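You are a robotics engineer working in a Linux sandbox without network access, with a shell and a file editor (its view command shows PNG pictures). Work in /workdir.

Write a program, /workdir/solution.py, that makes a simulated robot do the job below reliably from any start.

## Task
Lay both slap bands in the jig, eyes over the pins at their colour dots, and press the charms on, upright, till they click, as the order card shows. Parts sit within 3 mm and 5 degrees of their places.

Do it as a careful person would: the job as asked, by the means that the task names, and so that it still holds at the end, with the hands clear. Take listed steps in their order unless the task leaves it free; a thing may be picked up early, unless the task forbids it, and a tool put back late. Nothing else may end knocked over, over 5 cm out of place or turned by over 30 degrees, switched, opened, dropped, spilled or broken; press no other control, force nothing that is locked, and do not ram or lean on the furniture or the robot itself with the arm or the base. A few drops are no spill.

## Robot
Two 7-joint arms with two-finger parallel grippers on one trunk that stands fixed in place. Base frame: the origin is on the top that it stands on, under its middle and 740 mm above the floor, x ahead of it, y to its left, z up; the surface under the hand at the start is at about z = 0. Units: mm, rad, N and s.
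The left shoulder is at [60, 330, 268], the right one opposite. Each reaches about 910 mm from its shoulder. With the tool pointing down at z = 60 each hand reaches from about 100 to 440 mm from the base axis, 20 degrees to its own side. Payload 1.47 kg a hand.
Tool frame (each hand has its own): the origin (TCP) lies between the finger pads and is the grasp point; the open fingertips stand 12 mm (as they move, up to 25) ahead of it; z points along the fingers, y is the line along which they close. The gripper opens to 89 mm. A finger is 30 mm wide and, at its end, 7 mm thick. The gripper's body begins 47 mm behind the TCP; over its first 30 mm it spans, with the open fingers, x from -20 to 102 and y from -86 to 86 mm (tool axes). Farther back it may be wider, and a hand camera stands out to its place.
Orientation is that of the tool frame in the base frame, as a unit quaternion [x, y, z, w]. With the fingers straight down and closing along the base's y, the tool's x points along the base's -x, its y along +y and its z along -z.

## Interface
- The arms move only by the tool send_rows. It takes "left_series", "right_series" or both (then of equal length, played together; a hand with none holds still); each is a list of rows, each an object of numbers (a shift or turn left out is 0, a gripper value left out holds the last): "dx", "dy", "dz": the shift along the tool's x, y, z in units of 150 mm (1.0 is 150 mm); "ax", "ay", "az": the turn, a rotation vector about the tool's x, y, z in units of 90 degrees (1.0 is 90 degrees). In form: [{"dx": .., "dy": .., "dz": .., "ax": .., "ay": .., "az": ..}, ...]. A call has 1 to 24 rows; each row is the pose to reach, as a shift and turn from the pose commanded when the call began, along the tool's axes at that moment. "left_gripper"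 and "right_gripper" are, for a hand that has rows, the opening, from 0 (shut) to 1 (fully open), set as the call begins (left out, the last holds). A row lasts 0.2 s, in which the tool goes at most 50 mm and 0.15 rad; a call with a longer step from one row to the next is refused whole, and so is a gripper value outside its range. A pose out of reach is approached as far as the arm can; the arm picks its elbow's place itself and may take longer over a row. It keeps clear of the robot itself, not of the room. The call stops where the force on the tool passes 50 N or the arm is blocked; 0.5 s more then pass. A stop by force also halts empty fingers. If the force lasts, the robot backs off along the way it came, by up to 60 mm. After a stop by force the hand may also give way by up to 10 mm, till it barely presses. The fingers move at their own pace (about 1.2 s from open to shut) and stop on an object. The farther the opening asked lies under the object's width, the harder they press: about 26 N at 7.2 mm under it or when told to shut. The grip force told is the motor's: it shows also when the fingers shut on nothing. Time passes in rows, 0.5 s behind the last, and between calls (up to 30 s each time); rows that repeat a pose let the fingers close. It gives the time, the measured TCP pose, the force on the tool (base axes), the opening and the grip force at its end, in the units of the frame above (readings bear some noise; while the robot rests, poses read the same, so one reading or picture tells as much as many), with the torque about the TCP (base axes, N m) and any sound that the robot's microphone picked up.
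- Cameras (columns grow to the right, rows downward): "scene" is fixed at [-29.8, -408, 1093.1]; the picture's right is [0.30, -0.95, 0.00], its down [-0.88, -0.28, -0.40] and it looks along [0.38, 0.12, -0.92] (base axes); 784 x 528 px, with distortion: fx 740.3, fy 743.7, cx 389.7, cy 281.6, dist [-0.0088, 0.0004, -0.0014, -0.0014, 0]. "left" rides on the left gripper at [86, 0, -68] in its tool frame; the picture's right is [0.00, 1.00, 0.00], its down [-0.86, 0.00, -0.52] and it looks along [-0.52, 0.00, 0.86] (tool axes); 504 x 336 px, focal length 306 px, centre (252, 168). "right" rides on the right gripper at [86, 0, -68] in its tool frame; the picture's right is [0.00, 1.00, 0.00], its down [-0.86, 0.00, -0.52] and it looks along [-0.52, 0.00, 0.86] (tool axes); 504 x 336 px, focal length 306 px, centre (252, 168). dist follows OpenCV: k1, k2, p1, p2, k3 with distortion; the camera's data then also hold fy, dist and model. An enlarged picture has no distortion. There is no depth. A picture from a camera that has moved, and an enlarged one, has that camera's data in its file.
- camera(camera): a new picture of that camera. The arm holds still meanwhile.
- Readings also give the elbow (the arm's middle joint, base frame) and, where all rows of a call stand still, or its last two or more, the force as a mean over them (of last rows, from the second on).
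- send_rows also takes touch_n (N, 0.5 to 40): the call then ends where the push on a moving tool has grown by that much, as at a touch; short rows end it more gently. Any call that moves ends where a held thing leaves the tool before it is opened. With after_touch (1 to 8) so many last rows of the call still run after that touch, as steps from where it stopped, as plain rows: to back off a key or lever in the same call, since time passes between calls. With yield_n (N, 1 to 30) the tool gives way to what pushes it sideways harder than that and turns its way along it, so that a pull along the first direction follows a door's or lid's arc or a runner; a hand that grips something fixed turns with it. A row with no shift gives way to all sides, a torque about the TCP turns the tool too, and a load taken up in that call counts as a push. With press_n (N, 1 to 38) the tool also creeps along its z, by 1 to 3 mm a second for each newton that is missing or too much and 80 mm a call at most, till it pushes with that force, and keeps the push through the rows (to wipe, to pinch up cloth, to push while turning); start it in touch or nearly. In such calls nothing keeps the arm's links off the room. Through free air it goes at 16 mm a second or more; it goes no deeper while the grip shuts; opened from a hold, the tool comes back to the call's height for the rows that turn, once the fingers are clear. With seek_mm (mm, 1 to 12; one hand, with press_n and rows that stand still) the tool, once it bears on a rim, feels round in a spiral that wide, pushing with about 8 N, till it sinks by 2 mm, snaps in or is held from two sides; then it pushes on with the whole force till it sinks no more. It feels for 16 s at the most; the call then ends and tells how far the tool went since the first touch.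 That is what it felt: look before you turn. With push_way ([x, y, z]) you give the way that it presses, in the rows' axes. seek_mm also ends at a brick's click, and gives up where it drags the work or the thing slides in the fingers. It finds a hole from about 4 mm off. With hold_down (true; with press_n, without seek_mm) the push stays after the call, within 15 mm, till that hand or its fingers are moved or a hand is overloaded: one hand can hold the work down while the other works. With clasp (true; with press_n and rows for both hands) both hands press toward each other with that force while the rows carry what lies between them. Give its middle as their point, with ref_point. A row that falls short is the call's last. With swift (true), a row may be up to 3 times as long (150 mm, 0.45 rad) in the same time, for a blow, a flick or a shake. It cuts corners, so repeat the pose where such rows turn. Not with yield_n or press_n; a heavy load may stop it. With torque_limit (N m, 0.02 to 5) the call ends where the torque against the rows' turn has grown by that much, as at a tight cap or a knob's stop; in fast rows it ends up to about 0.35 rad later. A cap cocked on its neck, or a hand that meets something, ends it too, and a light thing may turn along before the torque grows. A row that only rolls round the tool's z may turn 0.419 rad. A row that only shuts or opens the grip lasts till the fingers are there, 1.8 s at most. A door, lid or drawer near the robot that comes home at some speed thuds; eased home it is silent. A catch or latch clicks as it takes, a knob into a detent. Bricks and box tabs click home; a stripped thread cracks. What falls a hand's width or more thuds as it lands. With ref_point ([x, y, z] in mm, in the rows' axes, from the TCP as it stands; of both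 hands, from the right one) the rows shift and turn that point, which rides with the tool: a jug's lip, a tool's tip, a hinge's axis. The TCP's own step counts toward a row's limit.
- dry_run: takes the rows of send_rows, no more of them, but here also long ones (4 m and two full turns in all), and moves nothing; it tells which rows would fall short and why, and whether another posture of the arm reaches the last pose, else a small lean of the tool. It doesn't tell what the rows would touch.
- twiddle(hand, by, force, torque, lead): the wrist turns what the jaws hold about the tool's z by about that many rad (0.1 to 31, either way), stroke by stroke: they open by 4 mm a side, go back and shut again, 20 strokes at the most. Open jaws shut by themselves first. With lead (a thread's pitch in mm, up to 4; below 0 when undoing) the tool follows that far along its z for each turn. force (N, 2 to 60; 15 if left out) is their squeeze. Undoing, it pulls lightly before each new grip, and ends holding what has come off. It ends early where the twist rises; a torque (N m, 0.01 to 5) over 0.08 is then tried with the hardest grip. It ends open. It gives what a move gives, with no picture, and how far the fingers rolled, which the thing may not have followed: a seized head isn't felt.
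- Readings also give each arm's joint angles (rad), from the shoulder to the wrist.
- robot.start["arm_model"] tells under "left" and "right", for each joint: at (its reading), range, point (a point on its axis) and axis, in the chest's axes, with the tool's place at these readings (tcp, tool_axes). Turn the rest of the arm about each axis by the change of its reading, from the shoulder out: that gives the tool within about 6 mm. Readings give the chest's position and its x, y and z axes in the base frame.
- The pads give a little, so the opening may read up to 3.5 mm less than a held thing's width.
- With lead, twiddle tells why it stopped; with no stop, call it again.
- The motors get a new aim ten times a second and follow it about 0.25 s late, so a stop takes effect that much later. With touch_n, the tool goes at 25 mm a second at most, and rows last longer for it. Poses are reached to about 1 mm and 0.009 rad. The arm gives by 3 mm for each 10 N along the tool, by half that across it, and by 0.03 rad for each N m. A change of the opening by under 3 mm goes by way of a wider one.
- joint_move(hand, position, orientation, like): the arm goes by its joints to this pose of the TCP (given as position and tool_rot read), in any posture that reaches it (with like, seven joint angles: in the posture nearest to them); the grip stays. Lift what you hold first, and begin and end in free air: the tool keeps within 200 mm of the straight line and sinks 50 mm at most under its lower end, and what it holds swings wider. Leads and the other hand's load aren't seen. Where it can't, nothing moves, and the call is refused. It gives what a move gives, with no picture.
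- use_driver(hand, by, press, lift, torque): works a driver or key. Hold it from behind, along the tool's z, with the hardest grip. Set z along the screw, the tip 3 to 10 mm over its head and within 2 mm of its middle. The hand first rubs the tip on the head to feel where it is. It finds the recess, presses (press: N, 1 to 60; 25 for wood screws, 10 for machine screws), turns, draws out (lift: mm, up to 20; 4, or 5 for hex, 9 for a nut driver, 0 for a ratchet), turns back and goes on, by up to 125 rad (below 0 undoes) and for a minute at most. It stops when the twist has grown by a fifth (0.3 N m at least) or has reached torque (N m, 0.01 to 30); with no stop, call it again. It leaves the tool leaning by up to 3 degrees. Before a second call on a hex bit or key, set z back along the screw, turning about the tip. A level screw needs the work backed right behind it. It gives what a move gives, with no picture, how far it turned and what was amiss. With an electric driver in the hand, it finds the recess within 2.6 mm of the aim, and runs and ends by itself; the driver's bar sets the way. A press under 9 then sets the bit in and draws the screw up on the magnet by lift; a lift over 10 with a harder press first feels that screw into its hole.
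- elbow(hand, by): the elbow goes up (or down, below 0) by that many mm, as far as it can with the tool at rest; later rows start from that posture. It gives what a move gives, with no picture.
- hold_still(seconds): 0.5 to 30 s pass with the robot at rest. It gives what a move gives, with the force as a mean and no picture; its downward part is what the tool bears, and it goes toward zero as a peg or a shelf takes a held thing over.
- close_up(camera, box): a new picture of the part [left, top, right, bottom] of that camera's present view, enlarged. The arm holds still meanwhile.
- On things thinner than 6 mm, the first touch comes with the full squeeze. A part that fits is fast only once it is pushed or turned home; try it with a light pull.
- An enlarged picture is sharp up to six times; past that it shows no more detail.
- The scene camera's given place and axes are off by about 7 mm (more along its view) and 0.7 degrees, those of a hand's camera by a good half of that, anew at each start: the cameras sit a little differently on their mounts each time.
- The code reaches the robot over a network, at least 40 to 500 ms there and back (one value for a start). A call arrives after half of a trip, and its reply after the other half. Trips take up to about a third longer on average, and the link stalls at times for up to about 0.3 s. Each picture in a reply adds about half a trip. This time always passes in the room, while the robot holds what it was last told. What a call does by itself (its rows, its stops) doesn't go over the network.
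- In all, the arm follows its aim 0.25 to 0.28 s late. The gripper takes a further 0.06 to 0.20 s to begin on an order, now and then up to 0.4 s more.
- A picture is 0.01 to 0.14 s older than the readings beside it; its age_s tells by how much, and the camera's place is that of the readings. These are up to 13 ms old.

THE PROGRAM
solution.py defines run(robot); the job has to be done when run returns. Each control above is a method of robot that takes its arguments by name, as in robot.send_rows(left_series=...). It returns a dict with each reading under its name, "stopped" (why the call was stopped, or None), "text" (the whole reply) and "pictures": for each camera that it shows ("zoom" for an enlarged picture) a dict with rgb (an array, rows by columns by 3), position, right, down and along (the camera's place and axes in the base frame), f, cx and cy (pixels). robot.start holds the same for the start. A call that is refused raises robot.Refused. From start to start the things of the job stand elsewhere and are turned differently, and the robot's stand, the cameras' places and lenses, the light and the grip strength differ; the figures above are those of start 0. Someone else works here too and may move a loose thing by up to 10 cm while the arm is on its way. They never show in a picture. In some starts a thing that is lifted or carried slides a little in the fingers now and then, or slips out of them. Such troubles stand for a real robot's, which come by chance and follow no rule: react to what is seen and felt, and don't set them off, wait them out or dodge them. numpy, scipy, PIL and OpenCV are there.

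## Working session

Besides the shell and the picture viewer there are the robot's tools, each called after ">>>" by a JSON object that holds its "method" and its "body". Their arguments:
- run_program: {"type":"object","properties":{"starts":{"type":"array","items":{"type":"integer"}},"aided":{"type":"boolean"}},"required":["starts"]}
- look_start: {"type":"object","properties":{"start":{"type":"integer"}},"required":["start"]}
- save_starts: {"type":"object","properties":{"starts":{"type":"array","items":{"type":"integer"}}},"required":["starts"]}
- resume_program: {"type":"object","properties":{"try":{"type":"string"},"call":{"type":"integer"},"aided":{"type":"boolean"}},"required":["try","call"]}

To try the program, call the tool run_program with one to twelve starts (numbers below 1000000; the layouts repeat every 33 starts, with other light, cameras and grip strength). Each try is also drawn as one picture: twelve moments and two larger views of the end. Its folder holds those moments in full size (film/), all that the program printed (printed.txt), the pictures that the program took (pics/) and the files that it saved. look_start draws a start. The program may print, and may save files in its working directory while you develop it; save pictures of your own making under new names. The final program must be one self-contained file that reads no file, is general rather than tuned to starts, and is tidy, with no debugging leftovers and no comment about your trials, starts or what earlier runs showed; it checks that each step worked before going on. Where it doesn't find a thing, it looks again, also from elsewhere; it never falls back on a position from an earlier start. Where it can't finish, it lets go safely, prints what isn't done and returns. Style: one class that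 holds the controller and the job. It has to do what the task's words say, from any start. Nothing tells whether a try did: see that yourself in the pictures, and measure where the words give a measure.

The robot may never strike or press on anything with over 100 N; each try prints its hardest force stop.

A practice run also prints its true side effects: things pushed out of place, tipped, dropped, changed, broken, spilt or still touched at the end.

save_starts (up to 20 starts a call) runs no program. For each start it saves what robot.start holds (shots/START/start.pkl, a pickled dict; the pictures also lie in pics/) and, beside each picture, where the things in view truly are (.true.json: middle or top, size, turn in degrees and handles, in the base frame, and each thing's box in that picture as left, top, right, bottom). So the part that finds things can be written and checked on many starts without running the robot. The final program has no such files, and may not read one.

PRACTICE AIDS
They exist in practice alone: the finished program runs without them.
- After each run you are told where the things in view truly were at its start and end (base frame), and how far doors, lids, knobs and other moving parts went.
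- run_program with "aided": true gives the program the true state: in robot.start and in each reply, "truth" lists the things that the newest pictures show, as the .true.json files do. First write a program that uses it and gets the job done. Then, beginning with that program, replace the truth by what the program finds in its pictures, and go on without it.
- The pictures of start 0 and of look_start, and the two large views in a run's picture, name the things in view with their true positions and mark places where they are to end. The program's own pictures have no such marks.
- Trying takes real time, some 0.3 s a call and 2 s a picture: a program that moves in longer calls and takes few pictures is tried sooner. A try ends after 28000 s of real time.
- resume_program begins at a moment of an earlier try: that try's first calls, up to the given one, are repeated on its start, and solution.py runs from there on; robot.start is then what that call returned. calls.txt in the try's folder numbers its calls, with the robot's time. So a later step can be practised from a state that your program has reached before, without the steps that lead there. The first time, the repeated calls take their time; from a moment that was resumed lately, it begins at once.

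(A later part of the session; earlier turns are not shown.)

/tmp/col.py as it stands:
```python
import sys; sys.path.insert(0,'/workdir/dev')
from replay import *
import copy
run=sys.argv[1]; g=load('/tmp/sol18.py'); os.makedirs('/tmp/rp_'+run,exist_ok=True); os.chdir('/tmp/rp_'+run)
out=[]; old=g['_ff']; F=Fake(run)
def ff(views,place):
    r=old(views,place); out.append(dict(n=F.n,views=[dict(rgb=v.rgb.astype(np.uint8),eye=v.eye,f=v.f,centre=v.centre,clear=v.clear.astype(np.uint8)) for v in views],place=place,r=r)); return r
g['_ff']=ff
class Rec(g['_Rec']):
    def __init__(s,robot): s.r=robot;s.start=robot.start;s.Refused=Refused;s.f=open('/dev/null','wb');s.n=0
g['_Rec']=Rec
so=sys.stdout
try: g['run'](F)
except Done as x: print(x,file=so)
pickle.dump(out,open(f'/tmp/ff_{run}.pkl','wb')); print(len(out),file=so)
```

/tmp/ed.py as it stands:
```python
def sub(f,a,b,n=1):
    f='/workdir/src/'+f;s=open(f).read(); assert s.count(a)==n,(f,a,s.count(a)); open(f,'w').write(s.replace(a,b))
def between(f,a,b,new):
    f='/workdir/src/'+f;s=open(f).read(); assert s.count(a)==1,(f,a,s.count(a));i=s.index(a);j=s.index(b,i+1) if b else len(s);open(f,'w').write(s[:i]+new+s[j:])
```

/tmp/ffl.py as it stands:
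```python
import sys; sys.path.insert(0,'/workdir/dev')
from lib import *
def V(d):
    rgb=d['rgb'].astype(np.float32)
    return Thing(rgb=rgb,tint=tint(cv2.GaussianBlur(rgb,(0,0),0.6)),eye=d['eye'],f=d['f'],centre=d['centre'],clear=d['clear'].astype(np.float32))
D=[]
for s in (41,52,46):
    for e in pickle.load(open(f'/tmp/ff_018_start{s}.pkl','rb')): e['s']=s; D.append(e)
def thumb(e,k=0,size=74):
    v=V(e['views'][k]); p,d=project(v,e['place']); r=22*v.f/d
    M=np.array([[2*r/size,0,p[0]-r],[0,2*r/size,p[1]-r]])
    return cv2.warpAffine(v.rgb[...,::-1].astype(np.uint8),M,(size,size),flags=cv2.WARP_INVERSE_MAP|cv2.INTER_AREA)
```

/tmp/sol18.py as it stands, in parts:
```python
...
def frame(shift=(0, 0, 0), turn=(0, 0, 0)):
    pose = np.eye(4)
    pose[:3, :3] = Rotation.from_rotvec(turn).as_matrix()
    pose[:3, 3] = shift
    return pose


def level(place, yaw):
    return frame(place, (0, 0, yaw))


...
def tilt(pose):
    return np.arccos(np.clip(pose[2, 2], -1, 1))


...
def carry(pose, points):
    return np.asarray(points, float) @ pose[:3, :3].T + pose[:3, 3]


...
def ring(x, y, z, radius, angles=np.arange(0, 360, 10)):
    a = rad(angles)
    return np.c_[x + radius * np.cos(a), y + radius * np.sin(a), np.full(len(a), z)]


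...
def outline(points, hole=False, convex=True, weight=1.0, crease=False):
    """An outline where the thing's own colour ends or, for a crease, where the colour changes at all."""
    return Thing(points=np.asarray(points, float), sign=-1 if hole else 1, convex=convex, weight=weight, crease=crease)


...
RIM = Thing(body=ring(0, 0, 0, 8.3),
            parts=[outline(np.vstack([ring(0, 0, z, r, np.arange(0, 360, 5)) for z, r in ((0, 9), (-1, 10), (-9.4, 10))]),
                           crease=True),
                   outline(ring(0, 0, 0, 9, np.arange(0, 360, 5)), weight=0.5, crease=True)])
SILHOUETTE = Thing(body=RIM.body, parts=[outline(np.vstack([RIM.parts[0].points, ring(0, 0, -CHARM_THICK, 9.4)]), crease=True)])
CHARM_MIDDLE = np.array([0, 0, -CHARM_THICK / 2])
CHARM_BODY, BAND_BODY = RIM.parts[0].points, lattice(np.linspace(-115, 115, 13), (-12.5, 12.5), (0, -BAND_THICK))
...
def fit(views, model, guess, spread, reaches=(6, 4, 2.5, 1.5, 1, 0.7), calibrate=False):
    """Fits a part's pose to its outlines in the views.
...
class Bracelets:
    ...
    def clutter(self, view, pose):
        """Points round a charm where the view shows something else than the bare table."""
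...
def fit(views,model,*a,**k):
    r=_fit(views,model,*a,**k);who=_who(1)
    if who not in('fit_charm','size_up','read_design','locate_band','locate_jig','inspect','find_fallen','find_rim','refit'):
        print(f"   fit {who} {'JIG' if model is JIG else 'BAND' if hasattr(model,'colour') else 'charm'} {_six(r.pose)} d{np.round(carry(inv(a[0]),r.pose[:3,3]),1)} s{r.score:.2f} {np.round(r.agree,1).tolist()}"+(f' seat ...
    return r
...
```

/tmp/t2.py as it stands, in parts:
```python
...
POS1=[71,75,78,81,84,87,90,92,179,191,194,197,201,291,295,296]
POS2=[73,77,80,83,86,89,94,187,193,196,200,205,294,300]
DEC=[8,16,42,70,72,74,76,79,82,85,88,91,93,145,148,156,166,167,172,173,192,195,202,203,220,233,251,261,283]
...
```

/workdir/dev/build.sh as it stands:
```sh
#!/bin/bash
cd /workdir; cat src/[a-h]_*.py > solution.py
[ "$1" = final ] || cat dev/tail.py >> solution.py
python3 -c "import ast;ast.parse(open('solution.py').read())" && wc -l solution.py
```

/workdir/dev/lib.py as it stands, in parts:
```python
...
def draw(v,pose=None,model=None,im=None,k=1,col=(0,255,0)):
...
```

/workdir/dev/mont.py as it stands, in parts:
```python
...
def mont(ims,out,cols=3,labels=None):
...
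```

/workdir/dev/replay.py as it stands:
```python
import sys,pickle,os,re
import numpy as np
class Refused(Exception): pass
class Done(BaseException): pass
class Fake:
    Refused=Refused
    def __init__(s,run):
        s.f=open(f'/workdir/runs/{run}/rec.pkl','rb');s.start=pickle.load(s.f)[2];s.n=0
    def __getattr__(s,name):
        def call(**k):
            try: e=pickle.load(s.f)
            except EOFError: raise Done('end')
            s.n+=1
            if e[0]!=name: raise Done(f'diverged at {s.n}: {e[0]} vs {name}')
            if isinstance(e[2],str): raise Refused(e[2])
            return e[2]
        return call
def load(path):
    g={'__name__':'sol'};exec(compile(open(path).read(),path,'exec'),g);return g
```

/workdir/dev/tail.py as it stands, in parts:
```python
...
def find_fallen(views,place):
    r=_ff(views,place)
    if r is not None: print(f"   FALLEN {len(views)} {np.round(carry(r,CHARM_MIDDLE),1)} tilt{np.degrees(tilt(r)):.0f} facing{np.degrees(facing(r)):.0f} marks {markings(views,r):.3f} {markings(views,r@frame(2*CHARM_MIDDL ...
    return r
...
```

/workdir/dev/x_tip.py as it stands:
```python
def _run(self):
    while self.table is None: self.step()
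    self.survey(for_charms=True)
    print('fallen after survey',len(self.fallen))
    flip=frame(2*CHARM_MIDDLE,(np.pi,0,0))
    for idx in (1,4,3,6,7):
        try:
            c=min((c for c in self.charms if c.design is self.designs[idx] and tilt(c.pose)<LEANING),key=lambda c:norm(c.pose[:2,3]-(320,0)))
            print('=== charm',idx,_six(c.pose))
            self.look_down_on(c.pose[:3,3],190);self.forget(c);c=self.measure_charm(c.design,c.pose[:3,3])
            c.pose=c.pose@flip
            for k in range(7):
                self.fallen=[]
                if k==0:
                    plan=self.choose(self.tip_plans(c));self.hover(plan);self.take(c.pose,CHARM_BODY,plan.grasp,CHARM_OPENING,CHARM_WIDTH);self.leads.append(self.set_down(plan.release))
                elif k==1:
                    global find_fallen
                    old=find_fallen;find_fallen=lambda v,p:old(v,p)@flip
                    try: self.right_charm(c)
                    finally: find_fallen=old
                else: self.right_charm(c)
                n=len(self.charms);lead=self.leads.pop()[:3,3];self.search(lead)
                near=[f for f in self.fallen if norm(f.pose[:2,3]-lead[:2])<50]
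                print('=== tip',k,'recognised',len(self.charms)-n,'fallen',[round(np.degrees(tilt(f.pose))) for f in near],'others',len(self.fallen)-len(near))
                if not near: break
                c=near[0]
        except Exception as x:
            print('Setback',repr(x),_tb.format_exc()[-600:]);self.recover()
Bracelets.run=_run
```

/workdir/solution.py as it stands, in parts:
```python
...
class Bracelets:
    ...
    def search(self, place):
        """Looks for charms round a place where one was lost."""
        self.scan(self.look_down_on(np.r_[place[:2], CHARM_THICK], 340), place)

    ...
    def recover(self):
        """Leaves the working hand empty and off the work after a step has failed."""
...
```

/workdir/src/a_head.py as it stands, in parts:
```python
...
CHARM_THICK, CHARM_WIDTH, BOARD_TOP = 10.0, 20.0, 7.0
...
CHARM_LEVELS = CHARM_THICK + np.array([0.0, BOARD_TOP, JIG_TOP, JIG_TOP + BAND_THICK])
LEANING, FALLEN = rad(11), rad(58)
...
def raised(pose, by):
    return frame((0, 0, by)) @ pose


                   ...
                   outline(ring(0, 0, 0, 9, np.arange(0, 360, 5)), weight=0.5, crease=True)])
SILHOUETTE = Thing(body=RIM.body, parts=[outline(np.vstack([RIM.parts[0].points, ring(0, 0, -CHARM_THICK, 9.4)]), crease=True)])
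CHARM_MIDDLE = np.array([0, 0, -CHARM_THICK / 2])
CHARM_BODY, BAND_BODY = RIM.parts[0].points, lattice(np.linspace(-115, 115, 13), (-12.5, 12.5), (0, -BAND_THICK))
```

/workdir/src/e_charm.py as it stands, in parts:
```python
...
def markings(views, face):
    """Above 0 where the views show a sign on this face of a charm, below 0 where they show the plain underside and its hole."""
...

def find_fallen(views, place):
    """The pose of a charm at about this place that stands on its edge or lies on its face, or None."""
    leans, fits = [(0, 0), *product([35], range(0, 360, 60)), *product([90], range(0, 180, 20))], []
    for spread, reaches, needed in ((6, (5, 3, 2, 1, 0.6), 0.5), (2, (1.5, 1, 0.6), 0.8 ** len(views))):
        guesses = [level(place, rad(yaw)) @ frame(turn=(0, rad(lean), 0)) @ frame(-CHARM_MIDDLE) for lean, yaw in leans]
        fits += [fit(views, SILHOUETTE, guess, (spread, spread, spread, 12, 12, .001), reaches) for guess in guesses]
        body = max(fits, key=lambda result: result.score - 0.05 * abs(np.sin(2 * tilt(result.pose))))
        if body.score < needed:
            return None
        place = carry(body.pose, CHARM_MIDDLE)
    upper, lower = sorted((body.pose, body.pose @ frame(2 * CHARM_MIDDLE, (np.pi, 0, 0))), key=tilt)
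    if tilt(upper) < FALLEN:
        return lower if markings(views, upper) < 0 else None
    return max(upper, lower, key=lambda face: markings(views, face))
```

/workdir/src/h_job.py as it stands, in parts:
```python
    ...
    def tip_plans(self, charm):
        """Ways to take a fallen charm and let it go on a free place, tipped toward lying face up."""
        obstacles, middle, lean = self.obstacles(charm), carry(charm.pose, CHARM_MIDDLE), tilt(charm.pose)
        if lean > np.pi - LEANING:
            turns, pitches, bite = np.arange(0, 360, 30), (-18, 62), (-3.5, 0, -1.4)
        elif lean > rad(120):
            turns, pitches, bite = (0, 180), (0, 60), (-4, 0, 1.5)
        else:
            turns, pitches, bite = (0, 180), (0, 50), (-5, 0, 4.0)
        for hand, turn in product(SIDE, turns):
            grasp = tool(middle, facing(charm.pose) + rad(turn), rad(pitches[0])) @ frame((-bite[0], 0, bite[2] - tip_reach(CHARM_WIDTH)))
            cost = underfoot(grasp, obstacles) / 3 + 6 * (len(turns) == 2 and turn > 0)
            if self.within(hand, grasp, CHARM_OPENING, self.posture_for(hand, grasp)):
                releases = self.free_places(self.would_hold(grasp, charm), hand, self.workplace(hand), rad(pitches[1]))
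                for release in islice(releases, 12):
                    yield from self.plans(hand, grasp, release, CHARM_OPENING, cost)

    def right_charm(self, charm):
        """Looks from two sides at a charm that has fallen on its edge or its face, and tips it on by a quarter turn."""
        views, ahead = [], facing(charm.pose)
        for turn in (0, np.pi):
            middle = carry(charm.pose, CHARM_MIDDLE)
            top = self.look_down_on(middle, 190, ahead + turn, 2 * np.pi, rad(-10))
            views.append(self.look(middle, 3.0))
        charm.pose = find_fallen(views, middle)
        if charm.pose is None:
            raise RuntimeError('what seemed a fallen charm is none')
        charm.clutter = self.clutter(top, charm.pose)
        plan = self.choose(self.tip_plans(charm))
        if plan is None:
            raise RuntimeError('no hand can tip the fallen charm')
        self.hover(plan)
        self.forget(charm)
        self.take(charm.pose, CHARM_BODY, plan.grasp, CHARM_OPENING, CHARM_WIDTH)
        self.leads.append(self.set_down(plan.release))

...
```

View /workdir/v/a.png

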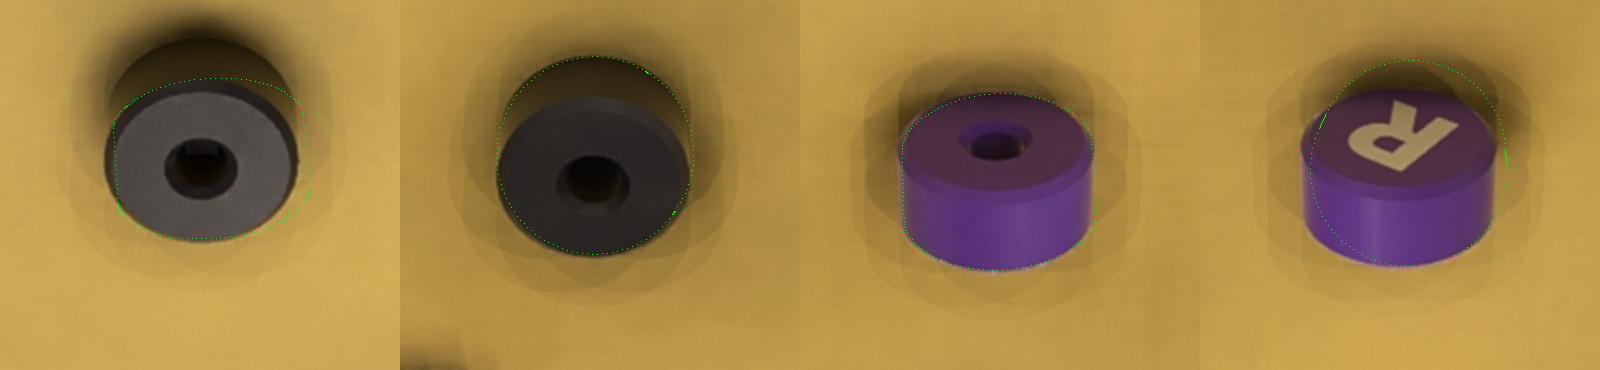

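```bash
cat > /tmp/t6.py <<'E'
from t2 import *
D2=[D[i] for i in POS2]+[e for s in (46,47) for e in pickle.load(open(f'/tmp/ff_019_start{s}.pkl','rb')) if len(e['views'])>1]
A=np.arange(0,360,5)
M2=Thing(body=RIM.body,parts=SILHOUETTE.parts+[outline(ring(0,0,z,r,A),weight=0.3,crease=True) for z,r in ((0,9.2),(-10,9.4))])
def ff(views,place,model,cal):
    leans, fits = [(0, 0), *product([35], range(0, 360, 60)), *product([90], range(0, 180, 20))], []
    for spread, reaches in ((6, (5, 3, 2, 1, 0.6)), (2, (1.5, 1, 0.6))):
        guesses = [level(place, rad(yaw)) @ frame(turn=(0, rad(lean), 0)) @ frame(-CHARM_MIDDLE) for lean, yaw in leans]
        fits += [fit(views, model, guess, (spread, spread, spread, 12, 12, .001), reaches,cal) for guess in guesses]
        body = max(fits, key=lambda result: result.score - 0.1 * abs(np.sin(2 * tilt(result.pose))))
        place = carry(body.pose, CHARM_MIDDLE)
    r=fit(views,SILHOUETTE,body.pose,(3,3,3,2,2,.001),(1.5,1))
    t=np.degrees(tilt(r.pose))
    return f"s{body.agree[0]:.2f} {body.score:.2f} t{min(t,180-t):3.0f} z{place[2]:4.1f} {np.round(carry(r.pose,CHARM_MIDDLE),1)}"
for e in D2[int(sys.argv[1])::2]:
    vs=[V(v) for v in e['views']]
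    print(e['n'],ff(vs,e['place'],SILHOUETTE,True),ff(vs,e['place'],M2,True),sep=' | ')
E
cd /tmp; python3 t6.py 0 > o0 & python3 t6.py 1 > o1; wait; cat o0 o1
```

```text
223 | s1.00 1.00 t 90 z 8.8 [ 483.6 -143.2   10.1] | s0.98 0.78 t 90 z 8.8 [ 483.6 -143.2   10.1]
275 | s1.00 1.00 t  1 z 5.9 [ 472.4 -153.1    5.1] | s1.00 0.75 t  1 z 6.7 [ 472.4 -153.1    5.1]
325 | s1.00 1.00 t  1 z 6.3 [ 472.3 -157.8    5.2] | s1.00 0.76 t  1 z 6.3 [ 472.3 -157.8    5.2]
409 | s1.00 1.00 t 90 z 8.2 [ 482.7 -141.6   10.1] | s0.99 0.83 t 90 z 8.5 [ 482.7 -141.6   10.1]
255 | s0.97 0.97 t 90 z 8.1 [455.5 168.8  10. ] | s0.98 0.79 t 90 z 7.7 [455.5 168.8  10. ]
315 | s0.96 0.96 t 90 z 9.1 [198.   87.6   9.5] | s0.95 0.79 t 90 z 9.4 [198.3  87.5   9.5]
226 | s0.98 0.98 t 90 z 7.1 [506.2 326.5   8.9] | s0.99 0.77 t 90 z 6.8 [506.2 326.4   8.9]
224 | s0.99 0.99 t 90 z 6.8 [474.6 352.3   7.9] | s0.99 0.78 t 90 z 5.9 [474.6 352.3   7.9]
289 | s1.00 1.00 t 90 z 6.9 [479.4 274.1   8. ] | s1.00 0.81 t 90 z 6.3 [479.4 274.1   8. ]
227 | s0.97 0.97 t  0 z 5.9 [ 318.3 -116.1    4.3] | s0.96 0.68 t  0 z 6.0 [ 318.3 -116.1    4.3]
279 | s1.00 1.00 t 90 z 7.1 [ 461.5 -118.2    9.2] | s1.00 0.83 t 90 z 7.2 [ 461.5 -118.2    9.2]
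358 | s0.80 0.80 t 78 z-9.0 [ 450.5 -166.1   -9.7] | s0.75 0.59 t 79 z-9.9 [ 450.6 -166.1   -9.7]
439 | s0.99 0.99 t  0 z 5.0 [ 452.8 -167.6    4.7] | s0.97 0.65 t  0 z 7.0 [ 452.8 -167.6    4.7]
527 | s1.00 1.00 t 90 z 9.2 [479.3 -63.6   9.4] | s1.00 0.77 t 90 z 9.6 [479.3 -63.6   9.4]
581 | s1.00 1.00 t 90 z 8.8 [457.8  14.    8.9] | s0.99 0.80 t 90 z 9.5 [457.8  14.    8.9]
250 | s1.00 1.00 t  2 z 6.4 [458.7 -90.7   5.3] | s1.00 0.79 t  2 z 7.2 [458.7 -90.7   5.3]
300 | s1.00 1.00 t  2 z 6.2 [ 472.  -151.3    5.1] | s0.99 0.78 t  2 z 6.9 [ 472.  -151.3    5.1]
350 | s1.00 1.00 t  2 z 6.1 [ 468.5 -151.3    5.3] | s1.00 0.75 t  2 z 6.9 [ 468.5 -151.3    5.3]
209 | s1.00 1.00 t 90 z 8.9 [145.   12.3  10. ] | s1.00 0.82 t 90 z 8.6 [145.   12.3  10. ]
285 | s0.76 0.76 t 32 z-6.2 [458.9 172.4  -2.3] | s0.71 0.58 t 85 z-4.4 [458.2 172.2  -2.4]
343 | s0.74 0.74 t 88 z-3.4 [ 482.6 -228.2   -0.9] | s1.00 0.66 t  1 z 5.9 [ 482.1 -227.9    4.7]
285 | s1.00 1.00 t 90 z 7.4 [481.  275.    9.2] | s1.00 0.81 t 90 z 6.8 [481.1 275.    9.2]
251 | s0.89 0.89 t 86 z-7.1 [252.9  68.4  -4.5] | s0.88 0.69 t 89 z-7.7 [252.7  68.5  -5.1]
198 | s1.00 1.00 t 90 z 7.6 [ 455.8 -116.8    9.4] | s1.00 0.80 t 90 z 7.3 [ 455.8 -116.8    9.4]
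254 | s0.98 0.98 t  2 z 6.0 [ 450.4 -135.6    4.7] | s0.70 0.64 t 28 z-6.8 [ 450.1 -136.3   -5. ]
332 | s0.98 0.98 t 90 z 7.3 [479.  -64.    9.5] | s0.98 0.79 t 90 z 6.7 [479.  -64.    9.5]
408 | s1.00 1.00 t 90 z 7.1 [479.6 -62.    9.4] | s1.00 0.81 t 90 z 6.7 [479.6 -62.    9.4]
465 | s1.00 1.00 t 90 z 7.3 [ 455.5 -193.9    9.3] | s1.00 0.80 t 90 z 6.8 [ 455.5 -193.9    9.3]
556 | s0.72 0.72 t  2 z 7.5 [478.3 -91.9   8.1] | s0.78 0.61 t 77 z 5.7 [479.4 -90.9   5.8]
```

```bash
cd /tmp; python3 - <<'E'
s=open('t6.py').read()
s=s.replace("key=lambda result: result.score - 0.1 * abs(np.sin(2 * tilt(result.pose))))","key=lambda result: result.score - 0.1 * abs(np.sin(2 * tilt(result.pose))) + min(0, carry(result.pose, CHARM_BODY)[:, 2].min() + 4) / 15)")
s=s.replace("guesses = [level(place, rad(yaw))","guesses = [level(place - (0,0,4*(lean==0 and spread>3)), rad(yaw))")
s=s.replace("for e in D2[int(sys.argv[1])::2]:","for e in [e for e in D2 if e['n'] in (358,285,343,251,254,556,227,439,289)][int(sys.argv[1])::2]:")
open('t6.py','w').write(s)
E
python3 t6.py 0 > o0 & python3 t6.py 1 > o1; wait; cat o0 o1
```

```text
285 | s0.94 0.94 t  0 z 5.6 [458.6 172.3   4.4] | s0.93 0.71 t  0 z 6.2 [458.6 172.3   4.4]
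285 | s1.00 1.00 t 90 z 7.4 [481.  275.    9.2] | s1.00 0.81 t 90 z 6.8 [481.1 275.    9.2]
289 | s1.00 1.00 t 90 z 6.9 [479.4 274.1   8. ] | s1.00 0.81 t 90 z 6.3 [479.4 274.1   8. ]
254 | s0.97 0.97 t  2 z 4.9 [ 450.4 -135.6    4.7] | s0.97 0.72 t  2 z 7.4 [ 450.4 -135.6    4.7]
439 | s0.99 0.99 t  0 z 4.3 [ 452.8 -167.6    4.7] | s0.97 0.65 t  1 z 4.3 [ 452.8 -167.6    4.7]
343 | s0.76 0.76 t 74 z 9.0 [ 481.3 -226.6    6.2] | s1.00 0.66 t  1 z 8.0 [ 482.1 -227.9    4.7]
251 | s0.68 0.68 t  6 z 6.9 [249.9  68.2   7.1] | s0.70 0.49 t  6 z 6.0 [249.9  68.2   7. ]
227 | s0.96 0.96 t  0 z 4.7 [ 318.3 -116.1    4.3] | s0.72 0.56 t 90 z 6.0 [ 318.3 -116.     6.7]
358 | s0.69 0.69 t  3 z 6.9 [ 449.8 -166.3    8.1] | s0.91 0.71 t  2 z 5.8 [ 452.2 -166.     4.4]
556 | s1.00 1.00 t  1 z 5.3 [479.9 -90.4   4.5] | s1.00 0.68 t  1 z 6.1 [479.9 -90.4   4.5]
```

```bash
cd /tmp; python3 - <<'E'
s=open('t6.py').read()
s=s.replace("def ff(","M3=Thing(body=RIM.body,parts=SILHOUETTE.parts+[outline(ring(0,0,z,r,A),weight=0.5,crease=True) for z in (0,-10) for r in (9.3,3.4)])\nM4=Thing(body=RIM.body,parts=SILHOUETTE.parts+[outline(ring(0,0,z,r,A),weight=1,crease=True) for z in (0,-10) for r in (3.4,)])\ndef ff(")
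s=s.replace("ff(vs,e['place'],SILHOUETTE,True),ff(vs,e['place'],M2,True)","ff(vs,e['place'],M3,True),ff(vs,e['place'],M4,True)")
s=s.replace("[e for e in D2 if e['n'] in (358,285,343,251,254,556,227,439,289)]","D2")
open('t6.py','w').write(s)
E
python3 t6.py 0 > o0 & python3 t6.py 1 > o1; wait; cat o0 o1
```

```text
223 | s0.99 0.63 t 90 z 8.2 [ 483.6 -143.2   10.1] | s0.99 0.59 t 90 z 8.4 [ 483.6 -143.2   10.1]
275 | s1.00 0.67 t  1 z 5.2 [ 472.4 -153.1    5.1] | s1.00 0.70 t  1 z 5.3 [ 472.4 -153.1    5.1]
325 | s1.00 0.66 t  1 z 4.9 [ 472.3 -157.8    5.2] | s1.00 0.69 t  1 z 4.8 [ 472.3 -157.8    5.2]
409 | s0.99 0.65 t 90 z 7.7 [ 482.7 -141.6   10.1] | s1.00 0.58 t 90 z 7.5 [ 482.7 -141.6   10.1]
255 | s0.97 0.67 t 90 z 6.7 [455.6 168.8  10. ] | s0.96 0.63 t 90 z 6.5 [455.6 168.8  10. ]
315 | s0.96 0.56 t 90 z 8.9 [198.3  87.5   9.5] | s0.96 0.48 t 90 z 7.7 [198.   87.6   9.5]
226 | s0.98 0.63 t 88 z 5.6 [506.3 326.6   8.7] | s0.96 0.58 t 88 z 5.5 [506.3 326.6   8.6]
224 | s0.98 0.64 t 90 z 4.9 [474.7 352.3   7.9] | s0.98 0.60 t 90 z 5.0 [474.7 352.4   7.9]
289 | s1.00 0.60 t 90 z 5.6 [479.5 274.1   8. ] | s1.00 0.55 t 90 z 5.8 [479.5 274.1   8. ]
227 | s0.96 0.62 t  0 z 6.0 [ 318.3 -116.1    4.3] | s0.96 0.68 t  0 z 3.5 [ 318.3 -116.1    4.3]
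279 | s1.00 0.64 t 90 z 6.1 [ 461.5 -118.2    9.2] | s0.97 0.55 t 90 z 5.9 [ 461.5 -118.2    9.2]
358 | s0.90 0.60 t  2 z 4.0 [ 452.2 -166.     4.4] | s0.90 0.66 t  2 z 2.2 [ 452.2 -166.     4.4]
439 | s0.97 0.58 t  0 z 4.8 [ 452.8 -167.6    4.7] | s0.98 0.66 t  1 z 4.0 [ 452.8 -167.6    4.7]
527 | s1.00 0.59 t 90 z 8.5 [479.3 -63.6   9.4] | s1.00 0.55 t 90 z 8.2 [479.3 -63.6   9.4]
581 | s0.98 0.60 t 90 z 8.4 [457.8  14.    8.9] | s0.99 0.55 t 90 z 6.9 [457.8  14.    8.9]
250 | s0.99 0.68 t  2 z 4.4 [458.7 -90.7   5.3] | s1.00 0.70 t  2 z 4.0 [458.7 -90.7   5.3]
300 | s0.99 0.68 t  2 z 6.4 [ 472.  -151.3    5.1] | s1.00 0.70 t  2 z 3.7 [ 472.  -151.3    5.1]
350 | s1.00 0.65 t  1 z 3.6 [ 468.5 -151.3    5.3] | s1.00 0.71 t  2 z 3.4 [ 468.5 -151.3    5.3]
209 | s1.00 0.65 t 90 z 7.7 [145.   12.3  10. ] | s0.98 0.62 t 90 z 6.8 [144.8  12.1  10. ]
285 | s0.93 0.64 t  1 z 0.5 [458.6 172.3   4.4] | s0.93 0.65 t  0 z 0.7 [458.6 172.3   4.4]
343 | s1.00 0.59 t  0 z 5.3 [ 482.1 -227.9    4.7] | s1.00 0.66 t  0 z 6.3 [ 482.1 -227.9    4.7]
285 | s1.00 0.62 t 90 z 6.0 [481.1 275.    9.2] | s1.00 0.56 t 90 z 6.2 [481.1 275.    9.2]
251 | s0.90 0.64 t  1 z 5.2 [252.6  68.6   3. ] | s0.90 0.65 t  2 z 0.3 [252.6  68.5   3. ]
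198 | s1.00 0.63 t 90 z 6.7 [ 455.8 -116.8    9.4] | s1.00 0.56 t 90 z 6.3 [ 455.8 -116.8    9.4]
254 | s0.96 0.64 t  2 z 4.8 [ 450.4 -135.6    4.7] | s0.96 0.69 t  2 z 3.1 [ 450.4 -135.6    4.7]
332 | s0.98 0.64 t 90 z 5.7 [479.1 -64.1   9.5] | s0.97 0.60 t 90 z 5.5 [479.1 -64.1   9.5]
408 | s1.00 0.60 t 90 z 5.8 [479.6 -62.    9.4] | s1.00 0.54 t 90 z 8.7 [479.6 -62.    9.4]
465 | s1.00 0.60 t 90 z 5.8 [ 455.5 -193.9    9.3] | s1.00 0.51 t 90 z 5.2 [ 455.5 -193.9    9.3]
556 | s1.00 0.59 t  1 z 5.2 [479.9 -90.4   4.5] | s1.00 0.64 t  1 z 4.3 [479.9 -90.4   4.5]
```

```bash
cd /tmp; cat > e3.py <<'E'
from ed import *
between('e_charm.py','def find_fallen(',None,'''def find_fallen(views, place):
    """The pose of a charm at about this place that stands on its edge or lies on its face, or None."""
    def merit(result):
        sunk = max(0.0, -4 - carry(result.pose, CHARM_BODY)[:, 2].min())
        return result.score - 0.1 * abs(np.sin(2 * tilt(result.pose))) - (len(views) > 1) * sunk / 15

    leans, fits = [(0, 0), *product([35], range(0, 360, 60)), *product([90], range(0, 180, 20))], []
    for spread, reaches, needed in ((6, (5, 3, 2, 1, 0.6), 0.5), (2, (1.5, 1, 0.6), 0.8)):
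        guesses = [level(place - (0, 0, 4 * (lean == 0 and not fits)), rad(yaw)) @ frame(turn=(0, rad(lean), 0)) for lean, yaw in leans]
        fits += [fit(views, BLANK, guess @ frame(-CHARM_MIDDLE), (spread, spread, spread, 12, 12, .001), reaches, len(views) > 1)
                 for guess in guesses]
        body = max(fits, key=merit)
        if body.agree[0] < needed:
            return None
        place = carry(body.pose, CHARM_MIDDLE)
    pose = fit(views, BLANK, body.pose, (3, 3, 3, 2, 2, .001), (1.5, 1)).pose
    upper, lower = sorted((pose, pose @ frame(2 * CHARM_MIDDLE, (np.pi, 0, 0))), key=tilt)
    if tilt(upper) < FALLEN:
        return lower if markings(views, upper) < 0 else None
    return max(upper, lower, key=lambda face: markings(views, face))
''')
between('a_head.py','SILHOUETTE = ','CHARM_MIDDLE = ','''BLANK = Thing(body=RIM.body,
              parts=[outline(np.vstack([RIM.parts[0].points, ring(0, 0, -CHARM_THICK, 9.4)]), crease=True)]
              + [outline(ring(0, 0, z, 3.4), crease=True) for z in (0, -CHARM_THICK)])
''')
sub('h_job.py',"(-18, 62), (-3.5, 0, -1.4)","(-13, 64), (-3, 0, 0.2)")
sub('h_job.py',"""        charm.clutter = self.clutter(top, charm.pose)
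""","""        lift = min(CHARM_LEVELS - CHARM_THICK - carry(charm.pose, CHARM_BODY)[:, 2].min(), key=abs)
        charm.pose = raised(charm.pose, lift * (abs(lift) < 3.4))
        charm.clutter = self.clutter(top, charm.pose)
""")
E
python3 e3.py; sed -i "s/^M={.*/SILHOUETTE=BLANK/" t2.py; cat > t4.py <<'E'
from t2 import *
X=[e for s in (46,47) for e in pickle.load(open(f'/tmp/ff_019_start{s}.pkl','rb'))]
sets=((('pos1',[D[i] for i in POS1]),('pos2',[D[i] for i in POS2]+[e for e in X if len(e['views'])>1]),('dec',[D[i] for i in DEC]),('new1',[e for e in X if len(e['views'])==1 and e['r'] is not None])),(('rest',[D[i] for i in range(len(D)) if i not in POS1+POS2+DEC]),))[int(sys.argv[1])]
for name,L in sets:
    o=[]
    for e in L:
        r=find_fallen([V(v) for v in e['views']],e['place'])
        if name!='rest' or r is not None: o.append(f"{e['n']}:{'-' if r is None else round(np.degrees(tilt(r)))}")
    print(name,*o)
E
time (python3 t4.py 0 & python3 t4.py 1; wait)
```

```text
pos1 213:88 239:169 264:174 289:172 314:172 339:175 364:85 398:- 194:87 245:- 271:169 304:- 330:170 215:- 272:- 273:-
pos2 223:90 250:178 275:178 300:178 325:178 350:179 409:90 209:90 255:87 285:179 315:90 343:180 226:85 285:91 224:88 251:179 289:89 198:90 227:179 254:179 279:90 332:93 358:179 408:90 439:179 465:90 527:90 556:179 581:90
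dec 113:- 127:- 162:66 190:- 214:- 238:- 240:- 265:- 290:72 315:- 340:- 365:- 400:- 125:- 134:- 148:- 155:- 159:- 167:- 168:- 246:- 272:- 331:- 332:- 99:- 115:- 133:- 146:- 165:79
new1 212:- 238:169 278:- 187:- 213:167 241:168 268:- 320:- 346:170 398:- 424:168 453:- 517:- 542:168 570:-
rest 226:88
real	2m17.719s
user	3m56.133s
sys	0m2.472s
```

```bash
cd /tmp; cat > e4.py <<'E'
from ed import *
between('e_charm.py','def find_fallen(','    upper, lower = ','''def find_fallen(views, place):
    """The pose of a charm at about this place that stands on its edge or lies on its face, or None.

    One view tells little of its height; several also show its hole, and may disagree a little.
    """
    def merit(result):
        sunk = max(0.0, -4 - carry(result.pose, CHARM_BODY)[:, 2].min())
        return result.score - 0.05 * len(views) * abs(np.sin(2 * tilt(result.pose))) - several * sunk / 15

    several = len(views) > 1
    model = BLANK if several else Thing(body=BLANK.body, parts=BLANK.parts[:1])
    leans, fits = [(0, 0), *product([35], range(0, 360, 60)), *product([90], range(0, 180, 20))], []
    for spread, reaches, needed in ((6, (5, 3, 2, 1, 0.6), 0.5), (2, (1.5, 1, 0.6), 0.8)):
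        for lean, yaw in leans:
            guess = level(place - (0, 0, 4 * (several and spread > 2 and not lean)), rad(yaw)) @ frame(turn=(0, rad(lean), 0))
            fits.append(fit(views, model, guess @ frame(-CHARM_MIDDLE), [spread] * 3 + [12, 12, .001], reaches, several))
        body = max(fits, key=merit)
        if body.agree[0] < needed:
            return None
        place = carry(body.pose, CHARM_MIDDLE)
    pose = fit(views, model, body.pose, (3, 3, 3, 2, 2, .001), (1.5, 1)).pose
''')
E
python3 e4.py; time (python3 t4.py 0 & python3 t4.py 1; wait)
```

```text
pos1 213:88 239:179 264:179 289:179 314:179 339:179 364:88 398:89 194:88 245:89 271:178 304:90 330:179 215:85 272:90 273:91
pos2 223:90 250:178 275:178 300:178 325:178 350:179 409:90 209:90 255:87 285:179 315:90 343:180 226:85 285:91 224:88 251:179 289:89 198:90 227:179 254:179 279:90 332:93 358:179 408:90 439:179 465:90 527:90 556:179 581:90
dec 113:- 127:- 162:- 190:- 214:- 238:- 240:- 265:- 290:- 315:- 340:- 365:- 400:- 125:- 134:- 148:- 155:- 159:- 167:- 168:- 246:- 272:- 331:- 332:- 99:- 115:- 133:- 146:- 165:-
new1 212:84 238:173 278:90 187:89 213:171 241:174 268:90 320:84 346:179 398:89 424:169 453:89 517:90 542:177 570:90
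rest 226:88
real	1m59.621s
user	3m38.318s
sys	0m2.528s
```

```bash
cd /workdir; python3 - <<'E'
s=open('dev/x_tip.py').read()
s=s.replace("                self.fallen=[]\n","                self.fallen=[f for f in self.fallen if f is not c]\n")
s=s.replace("for idx in (1,4,3,6,7):","for idx in (4,6,1,0):")
s=s.replace("            print('Setback',repr(x),_tb.format_exc()[-600:]);self.recover()","            print('Setback',repr(x));self.recover()\n            if self.leads: self.search(self.leads.pop()[:3,3])")
open('dev/x_tip.py','w').write(s)
E
sed -i 's/marks {markings(views,r):.3f}/marks {markings(views,r):.2f}/' dev/tail.py; dev/build.sh; cat dev/x_tip.py >> solution.py
```

```text
1876 solution.py
```

>>> {"method": "run_program", "body": {"starts": [46,47,52]}}

```text
start 46: the program ran to its end; ended at 875 s after 539 calls; force stops 0; side effects: none; picture: runs/020_start46/film.png
truly, at the start (base frame, mm): band jig middle [289.0, 278.0, 14.0], turned 173.0 degrees; slap band middle [153.0, 518.0, 18.0], turned -81.0 degrees; slap band middle [110.0, 2.0, 18.0], turned -74.0 degrees; heart charm middle [406.0, -197.0, 10.0], turned 48.0 degrees; letter m charm middle [483.0, 743.0, 5.0], turned 173.0 degrees; letter a charm middle [476.0, -92.0, 5.0], turned -149.0 degrees; letter m charm middle [493.0, 521.0, 5.0], turned -30.0 degrees; letter a charm middle [282.0, -104.0, 10.0], turned 131.0 degrees; letter n charm middle [454.0, 464.0, 5.0], turned -63.0 degrees; heart charm middle [400.0, -21.0, 12.0], turned 90.0 degrees; star charm middle [349.0, 546.0, 12.0], turned 86.0 degrees; letter b charm middle [296.0, -204.0, 10.0], turned -87.0 degrees; letter r charm middle [445.0, 508.0, 5.0], turned 159.0 degrees; letter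 a charm middle [316.0, -75.0, 12.0], turned -67.0 degrees; letter v charm middle [291.0, 733.0, 5.0], turned 144.0 degrees; letter o charm middle [349.0, -28.0, 12.0], turned 145.0 degrees
truly, at the end (base frame, mm): band jig middle [289.0, 278.0, 14.0], turned 173.0 degrees; slap band middle [153.0, 518.0, 18.0], turned -81.0 degrees; slap band middle [110.0, 2.0, 18.0], turned -74.0 degrees; heart charm middle [406.0, -197.0, 10.0], turned 48.0 degrees; letter m charm middle [483.0, 743.0, 5.0], turned 173.0 degrees; letter a charm middle [476.0, -92.0, 5.0], turned -149.0 degrees; letter m charm middle [248.0, 65.0, 5.0], turned -130.0 degrees; letter a charm middle [282.0, -104.0, 10.0], turned 131.0 degrees; letter n charm middle [454.0, 464.0, 5.0], turned -63.0 degrees; heart charm middle [199.0, 65.0, 5.0], turned 18.0 degrees; star charm middle [349.0, 546.0, 12.0], turned 86.0 degrees; letter b charm middle [296.0, -204.0, 10.0], turned -87.0 degrees; letter r charm middle [253.0, 174.0, 5.0], turned 76.0 degrees; letter a charm middle [316.0, -75.0, 12.0], turned -67.0 degrees; letter v charm middle [291.0, 733.0, 5.0], turned 144.0 degrees; letter o charm middle [349.0, -28.0, 12.0], turned 145.0 degrees

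=== tip 4 recognised 1 fallen [] others 0
real 1566 sim 867.6

start 47: the program ran to its end; ended at 725 s after 424 calls; force stops 0; side effects: none; picture: runs/020_start47/film.png
truly, at the start (base frame, mm): band jig middle [274.0, -243.0, 14.0], turned -171.0 degrees; slap band middle [147.0, -16.0, 18.0], turned -84.0 degrees; slap band middle [119.0, -529.0, 18.0], turned -62.0 degrees; heart charm middle [460.0, -584.0, 5.0], turned -40.0 degrees; letter m charm middle [559.0, 125.0, 5.0], turned 95.0 degrees; letter a charm middle [383.0, -601.0, 12.0], turned -159.0 degrees; letter m charm middle [379.0, 220.0, 12.0], turned -160.0 degrees; letter a charm middle [312.0, -587.0, 12.0], turned -78.0 degrees; letter n charm middle [373.0, -80.0, 5.0], turned -112.0 degrees; heart charm middle [473.0, -539.0, 5.0], turned -77.0 degrees; star charm middle [346.0, 128.0, 12.0], turned -32.0 degrees; letter b charm middle [362.0, -714.0, 5.0], turned -42.0 degrees; letter r charm middle [481.0, 72.0, 5.0], turned -91.0 degrees; letter a charm middle [317.0, -537.0, 12.0], turned -74.0 degrees; letter v charm middle [321.0, 169.0, 12.0], turned 66.0 degrees; letter o charm middle [325.0, -465.0, 12.0], turned 120.0 degrees
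truly, at the end (base frame, mm): band jig middle [274.0, -243.0, 14.0], turned -171.0 degrees; slap band middle [147.0, -16.0, 18.0], turned -84.0 degrees; heart charm middle [460.0, -584.0, 5.0], turned -40.0 degrees; letter m charm middle [559.0, 125.0, 5.0], turned 95.0 degrees; letter a charm middle [383.0, -601.0, 12.0], turned -159.0 degrees; letter m charm middle [320.0, -115.0, 5.0], turned -178.0 degrees; letter n charm middle [373.0, -80.0, 5.0], turned -112.0 degrees; heart charm middle [452.0, -169.0, 5.0], turned -57.0 degrees; star charm middle [346.0, 128.0, 12.0], turned -32.0 degrees; letter b charm middle [362.0, -714.0, 5.0], turned -42.0 degrees; letter r charm middle [454.0, -16.0, 5.0], turned 39.0 degrees; letter v charm middle [321.0, 169.0, 12.0], turned 66.0 degrees; star charm middle [482.0, -63.0, 10.0], turned 4.0 degrees; order card middle [634.0, -373.0, 133.0], turned -92.0 degrees; letter p charm middle [374.0, 48.0, 12.0], turned -35.0 degrees; beading board middle [344.0, 98.0, 4.0], turned -87.0 degrees
Setback ValueError('matmul: Input operand 0 does not have enough dimensions (has 0, gufunc core with signature
Setback RuntimeError('the place was not free')
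=== tip 3 recognised 1 fallen [] others 1
real 1187 sim 717.9

start 52: the program ran to its end; ended at 598 s after 414 calls; force stops 0; side effects: none; picture: runs/020_start52/film.png
truly, at the start (base frame, mm): band jig middle [307.0, -114.0, 14.0], turned -178.0 degrees; slap band middle [236.0, 296.0, 18.0], turned -85.0 degrees; slap band middle [200.0, -369.0, 18.0], turned -101.0 degrees; heart charm middle [525.0, -443.0, 5.0], turned 136.0 degrees; letter m charm middle [420.0, 426.0, 5.0], turned -152.0 degrees; letter a charm middle [366.0, -422.0, 12.0], turned 6.0 degrees; letter m charm middle [441.0, 329.0, 5.0], turned -23.0 degrees; letter a charm middle [291.0, -423.0, 12.0], turned 50.0 degrees; letter n charm middle [335.0, 28.0, 5.0], turned -39.0 degrees; heart charm middle [395.0, -313.0, 12.0], turned -69.0 degrees; star charm middle [329.0, 239.0, 12.0], turned -44.0 degrees; letter b charm middle [391.0, -554.0, 5.0], turned 93.0 degrees; letter r charm middle [523.0, 244.0, 5.0], turned 5.0 degrees; letter a charm middle [331.0, -351.0, 12.0], turned -81.0 degrees; letter v charm middle [296.0, 323.0, 12.0], turned 174.0 degrees; letter o charm middle [343.0, -300.0, 12.0], turned -58.0 degrees
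truly, at the end (base frame, mm): band jig middle [307.0, -114.0, 14.0], turned -178.0 degrees; slap band middle [236.0, 296.0, 18.0], turned -85.0 degrees; slap band middle [200.0, -369.0, 18.0], turned -101.0 degrees; heart charm middle [525.0, -443.0, 5.0], turned 136.0 degrees; letter m charm middle [420.0, 426.0, 5.0], turned -152.0 degrees; letter a charm middle [366.0, -422.0, 12.0], turned 6.0 degrees; letter m charm middle [198.0, 12.0, 5.0], turned -165.0 degrees; letter a charm middle [291.0, -423.0, 12.0], turned 50.0 degrees; letter n charm middle [335.0, 28.0, 5.0], turned -39.0 degrees; heart charm middle [119.0, 4.0, 5.0], turned -45.0 degrees; star charm middle [329.0, 239.0, 12.0], turned -44.0 degrees; letter b charm middle [391.0, -554.0, 5.0], turned 93.0 degrees; letter r charm middle [243.0, 112.0, 5.0], turned 6.0 degrees; letter a charm middle [331.0, -351.0, 12.0], turned -81.0 degrees; letter v charm middle [296.0, 323.0, 12.0], turned 174.0 degrees; letter o charm middle [343.0, -300.0, 12.0], turned -58.0 degrees
Setback RuntimeError('the thing slipped out of the fingers')
#414 pic search/scan left [133, 130, 219, 188]
real 1140 sim 593.3
```

```bash
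cd /workdir; for s in 46 47 52; do echo "--- $s"; grep -A900 "fallen after survey" runs/020_start$s/log.txt | grep -E "===|^Setback|fallen after|While" | sed -E 's/recognised/rec/; s/=== //; s/others/o/' | cut -c1-60 | tr '\n' ';'; echo; done; grep -B12 "slipped" runs/020_start52/log.txt | cut -c1-260 | tail -9; grep -B7 "matmul" runs/020_start47/log.txt | cut -c1-160
```

```text
--- 46
fallen after survey 0;charm 4 310.2 490.2 14.8 y39.11 t4.0;tip 0 rec 0 fallen [89] o 0;tip 1 rec 0 fallen [179] o 0;tip 2 rec 0 fallen [89] o 0;tip 3 rec 1 fallen [] o 0;charm 6 444.8 508.6 10.0 y158.05 t9.5;tip 0 rec 1 fallen [] o 0;charm 1 491.4 521.6 11.4 y-30.77 t1.0;tip 0 rec 0 fallen [90] o 0;tip 1 rec 0 fallen [170] o 0;tip 2 rec 0 fallen [89] o 0;tip 3 rec 1 fallen [] o 0;charm 0 399.0 -19.7 20.3 y89.99 t1.1;tip 0 rec 0 fallen [90] o 0;tip 1 rec 0 fallen [167] o 0;tip 2 rec 0 fallen [172] o 0;tip 3 rec 0 fallen [89] o 0;tip 4 rec 1 fallen [] o 0;
--- 47
fallen after survey 0;charm 4 301.2 34.5 17.4 y-19.58 t1.1;tip 0 rec 0 fallen [89] o 0;Setback ValueError('matmul: Input operand 0 does not have en;charm 6 482.7 71.9 10.0 y-90.09 t1.9;Setback RuntimeError('the place was not free');charm 1 378.8 219.2 14.7 y-159.97 t1.8;tip 0 rec 0 fallen [89] o 1;tip 1 rec 0 fallen [175] o 1;tip 2 rec 0 fallen [89] o 1;tip 3 rec 1 fallen [] o 1;charm 0 473.0 -539.7 13.6 y-77.37 t0.6;tip 0 rec 0 fallen [90] o 1;tip 1 rec 0 fallen [178] o 1;tip 2 rec 0 fallen [88] o 1;tip 3 rec 1 fallen [] o 1;
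--- 52
fallen after survey 0;charm 4 332.5 191.7 17.2 y21.76 t4.6;tip 0 rec 1 fallen [] o 0;charm 6 523.6 244.3 10.0 y5.36 t2.7;tip 0 rec 0 fallen [89] o 0;tip 1 rec 1 fallen [] o 0;charm 1 441.0 329.3 10.4 y-23.42 t0.5;tip 0 rec 0 fallen [89] o 0;tip 1 rec 0 fallen [170] o 0;tip 2 rec 0 fallen [175] o 0;tip 3 rec 0 fallen [90] o 0;tip 4 rec 1 fallen [] o 0;charm 0 393.9 -312.0 20.1 y-69.37 t0.8;Setback RuntimeError('the thing slipped out of the fingers');
#396 pic _run/measure_charm left [159, 70, 327, 182]
   charm 0 394.5 -312.7 18.8 y-69.16 t0.0 s0.986 rim0.90 k1.026 [ 0.02 -0.04]
#398 t578.0 hover/travel L13 [386.7, -312.4, 98.8] F[-0.3, -0.5, 0.3] w32.2 {'gripper': 0.36} 
#399 t579.2 _run/take L3 [386.9, -311.4, 50.1] F[0.4, -0.9, -0.6] w32.2 {'gripper': 0.36} 
#400 t581.0 _run/take L6 [386.7, -310.9, 35.0] F[-0.3, -0.4, 0.1] w32.2 {'touch_n': 5.0} 
#401 t582.9 take/grip L1 [386.8, -311.4, 35.3] F[-0.2, 1.4, 0.2] w19.7 {'gripper': 0.13} 
#403 t587.5 set_down/travel L19 [162.0, 15.4, 44.9] F[0.1, 0.0, 0.3] w19.7  
#404 t589.6 _run/set_down L8 [164.9, 15.0, 28.4] F[-0.3, -0.6, 0.5] w12.1 {'touch_n': 3.0} ['stopped in row 8 (left hand): the held thing left the tool; the commanded pose is now the measured one']
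Setback RuntimeError('the thing slipped out of the fingers')
#186 t291.3 right_charm/look_down_on R5 [482.9, -72.9, 115.6] F[-0.5, -0.1, 0.4] w88.6 {'gripper': 1.0} 
#187 pic right_charm/look_down_on right [0, 0, 504, 336]
#188 pic _run/right_charm right [177, 77, 345, 189]
#190 t297.3 right_charm/look_down_on R20 [480.7, -56.3, 115.0] F[-0.8, -0.1, 0.0] w88.6 {'gripper': 1.0} 
#191 t298.7 right_charm/look_down_on R3 [480.6, -54.3, 115.7] F[0.6, 0.0, 0.1] w88.6 {'gripper': 1.0} 
#192 pic right_charm/look_down_on right [0, 0, 504, 336]
#193 pic _run/right_charm right [176, 76, 344, 188]
Setback ValueError('matmul: Input operand 0 does not have enough dimensions (has 0, gufunc core with signature (n?,k),(k,m?)->(n?,m?) requires 1)')
```

```bash
cd /workdir; cp solution.py /tmp/sol18.py; sed -i 's/    r=old(views,place); out/    if F.n>int(os.environ.get("STOP",9999)): raise Done("stop")\n    r=old(views,place); out/' /tmp/col.py; STOP=194 python3 /tmp/col.py 020_start47 | tail -1; cat > /tmp/t7.py <<'E'
from ffl import *
import lib
e=[e for e in pickle.load(open('/tmp/ff_020_start47.pkl','rb')) if len(e['views'])>1][0]
views=[V(v) for v in e['views']]
fits=[];_f=lib.fit
def f(*a,**k):
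    r=_f(*a,**k);fits.append(r);return r
lib.fit=f
print(find_fallen(views,e['place']),e['place'])
fits.sort(key=lambda r:-r.score)
for r in fits[:6]: print(r.score,r.agree,np.degrees(tilt(r.pose)),carry(r.pose,CHARM_MIDDLE))
r=fits[0]
mont([draw(Thing(**{**vars(v),'eye':v.eye@r.seat}),r.pose,BLANK,k=2)[150:520,300:700] for v in views],'/workdir/v/a.png',2)
E
cd /tmp; python3 t7.py
```

```text
74
None [481.28 -63.34  10.  ]
0.5439605367220278 [0.87 0.32 0.44] 91.28176898778982 [481.33 -63.34   4.51]
0.5282866977570508 [0.9  0.3  0.38] 90.45785174426874 [481.3  -63.26   5.  ]
0.4978082167059185 [0.84 0.13 0.52] 21.44835986455938 [481.33 -62.73   9.67]
0.4824715162138475 [0.73 0.35 0.37] 91.97468948009339 [481.42 -63.42   6.25]
0.4803715328166073 [0.54 0.45 0.46] 119.7863751608854 [481.47 -64.87  10.31]
0.4725325124228274 [0.61 0.26 0.55] 9.885404903286096 [481.33 -62.8    6.71]
```

View /workdir/v/a.png

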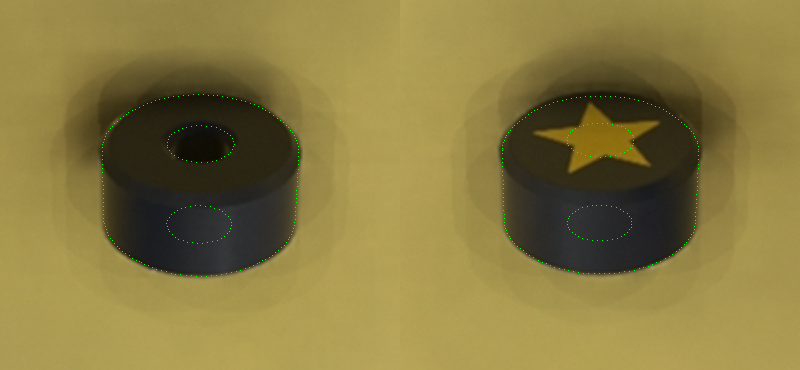

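```bash
cd /tmp; python3 -c "
from ed import *
sub('e_charm.py','max(0.0, -4 - carry','max(0.0, -8 - carry')"; python3 t7.py | head -5; sed -i "s/^sets=.*/sets=[(('pos2',[D[i] for i in POS2]),),(('pos2',[e for e in X if len(e['views'])>1]),)][int(sys.argv[1])]/" t4.py; python3 t4.py 0 & python3 t4.py 1; wait; cd /workdir; dev/build.sh; cp -r src src_v5
```

```text
[[  0.    -1.    -0.04 481.2 ]
 [  0.04  -0.04   1.   -59.16]
 [ -1.    -0.01   0.04   6.65]
 [  0.     0.     0.     1.  ]] [481.28 -63.34  10.  ]
0.5439605367220278 [0.87 0.32 0.44] 91.28176898778982 [481.33 -63.34   4.51]
pos2 223:90 250:178 275:178 300:178 325:178 350:179 409:90 209:90 255:87 285:179 315:90 343:180 226:85 285:91
pos2 224:87 251:179 289:90 198:90 227:179 254:179 279:91 332:94 358:179 408:92 439:179 465:85 527:90 556:179 581:90
1876 solution.py
```

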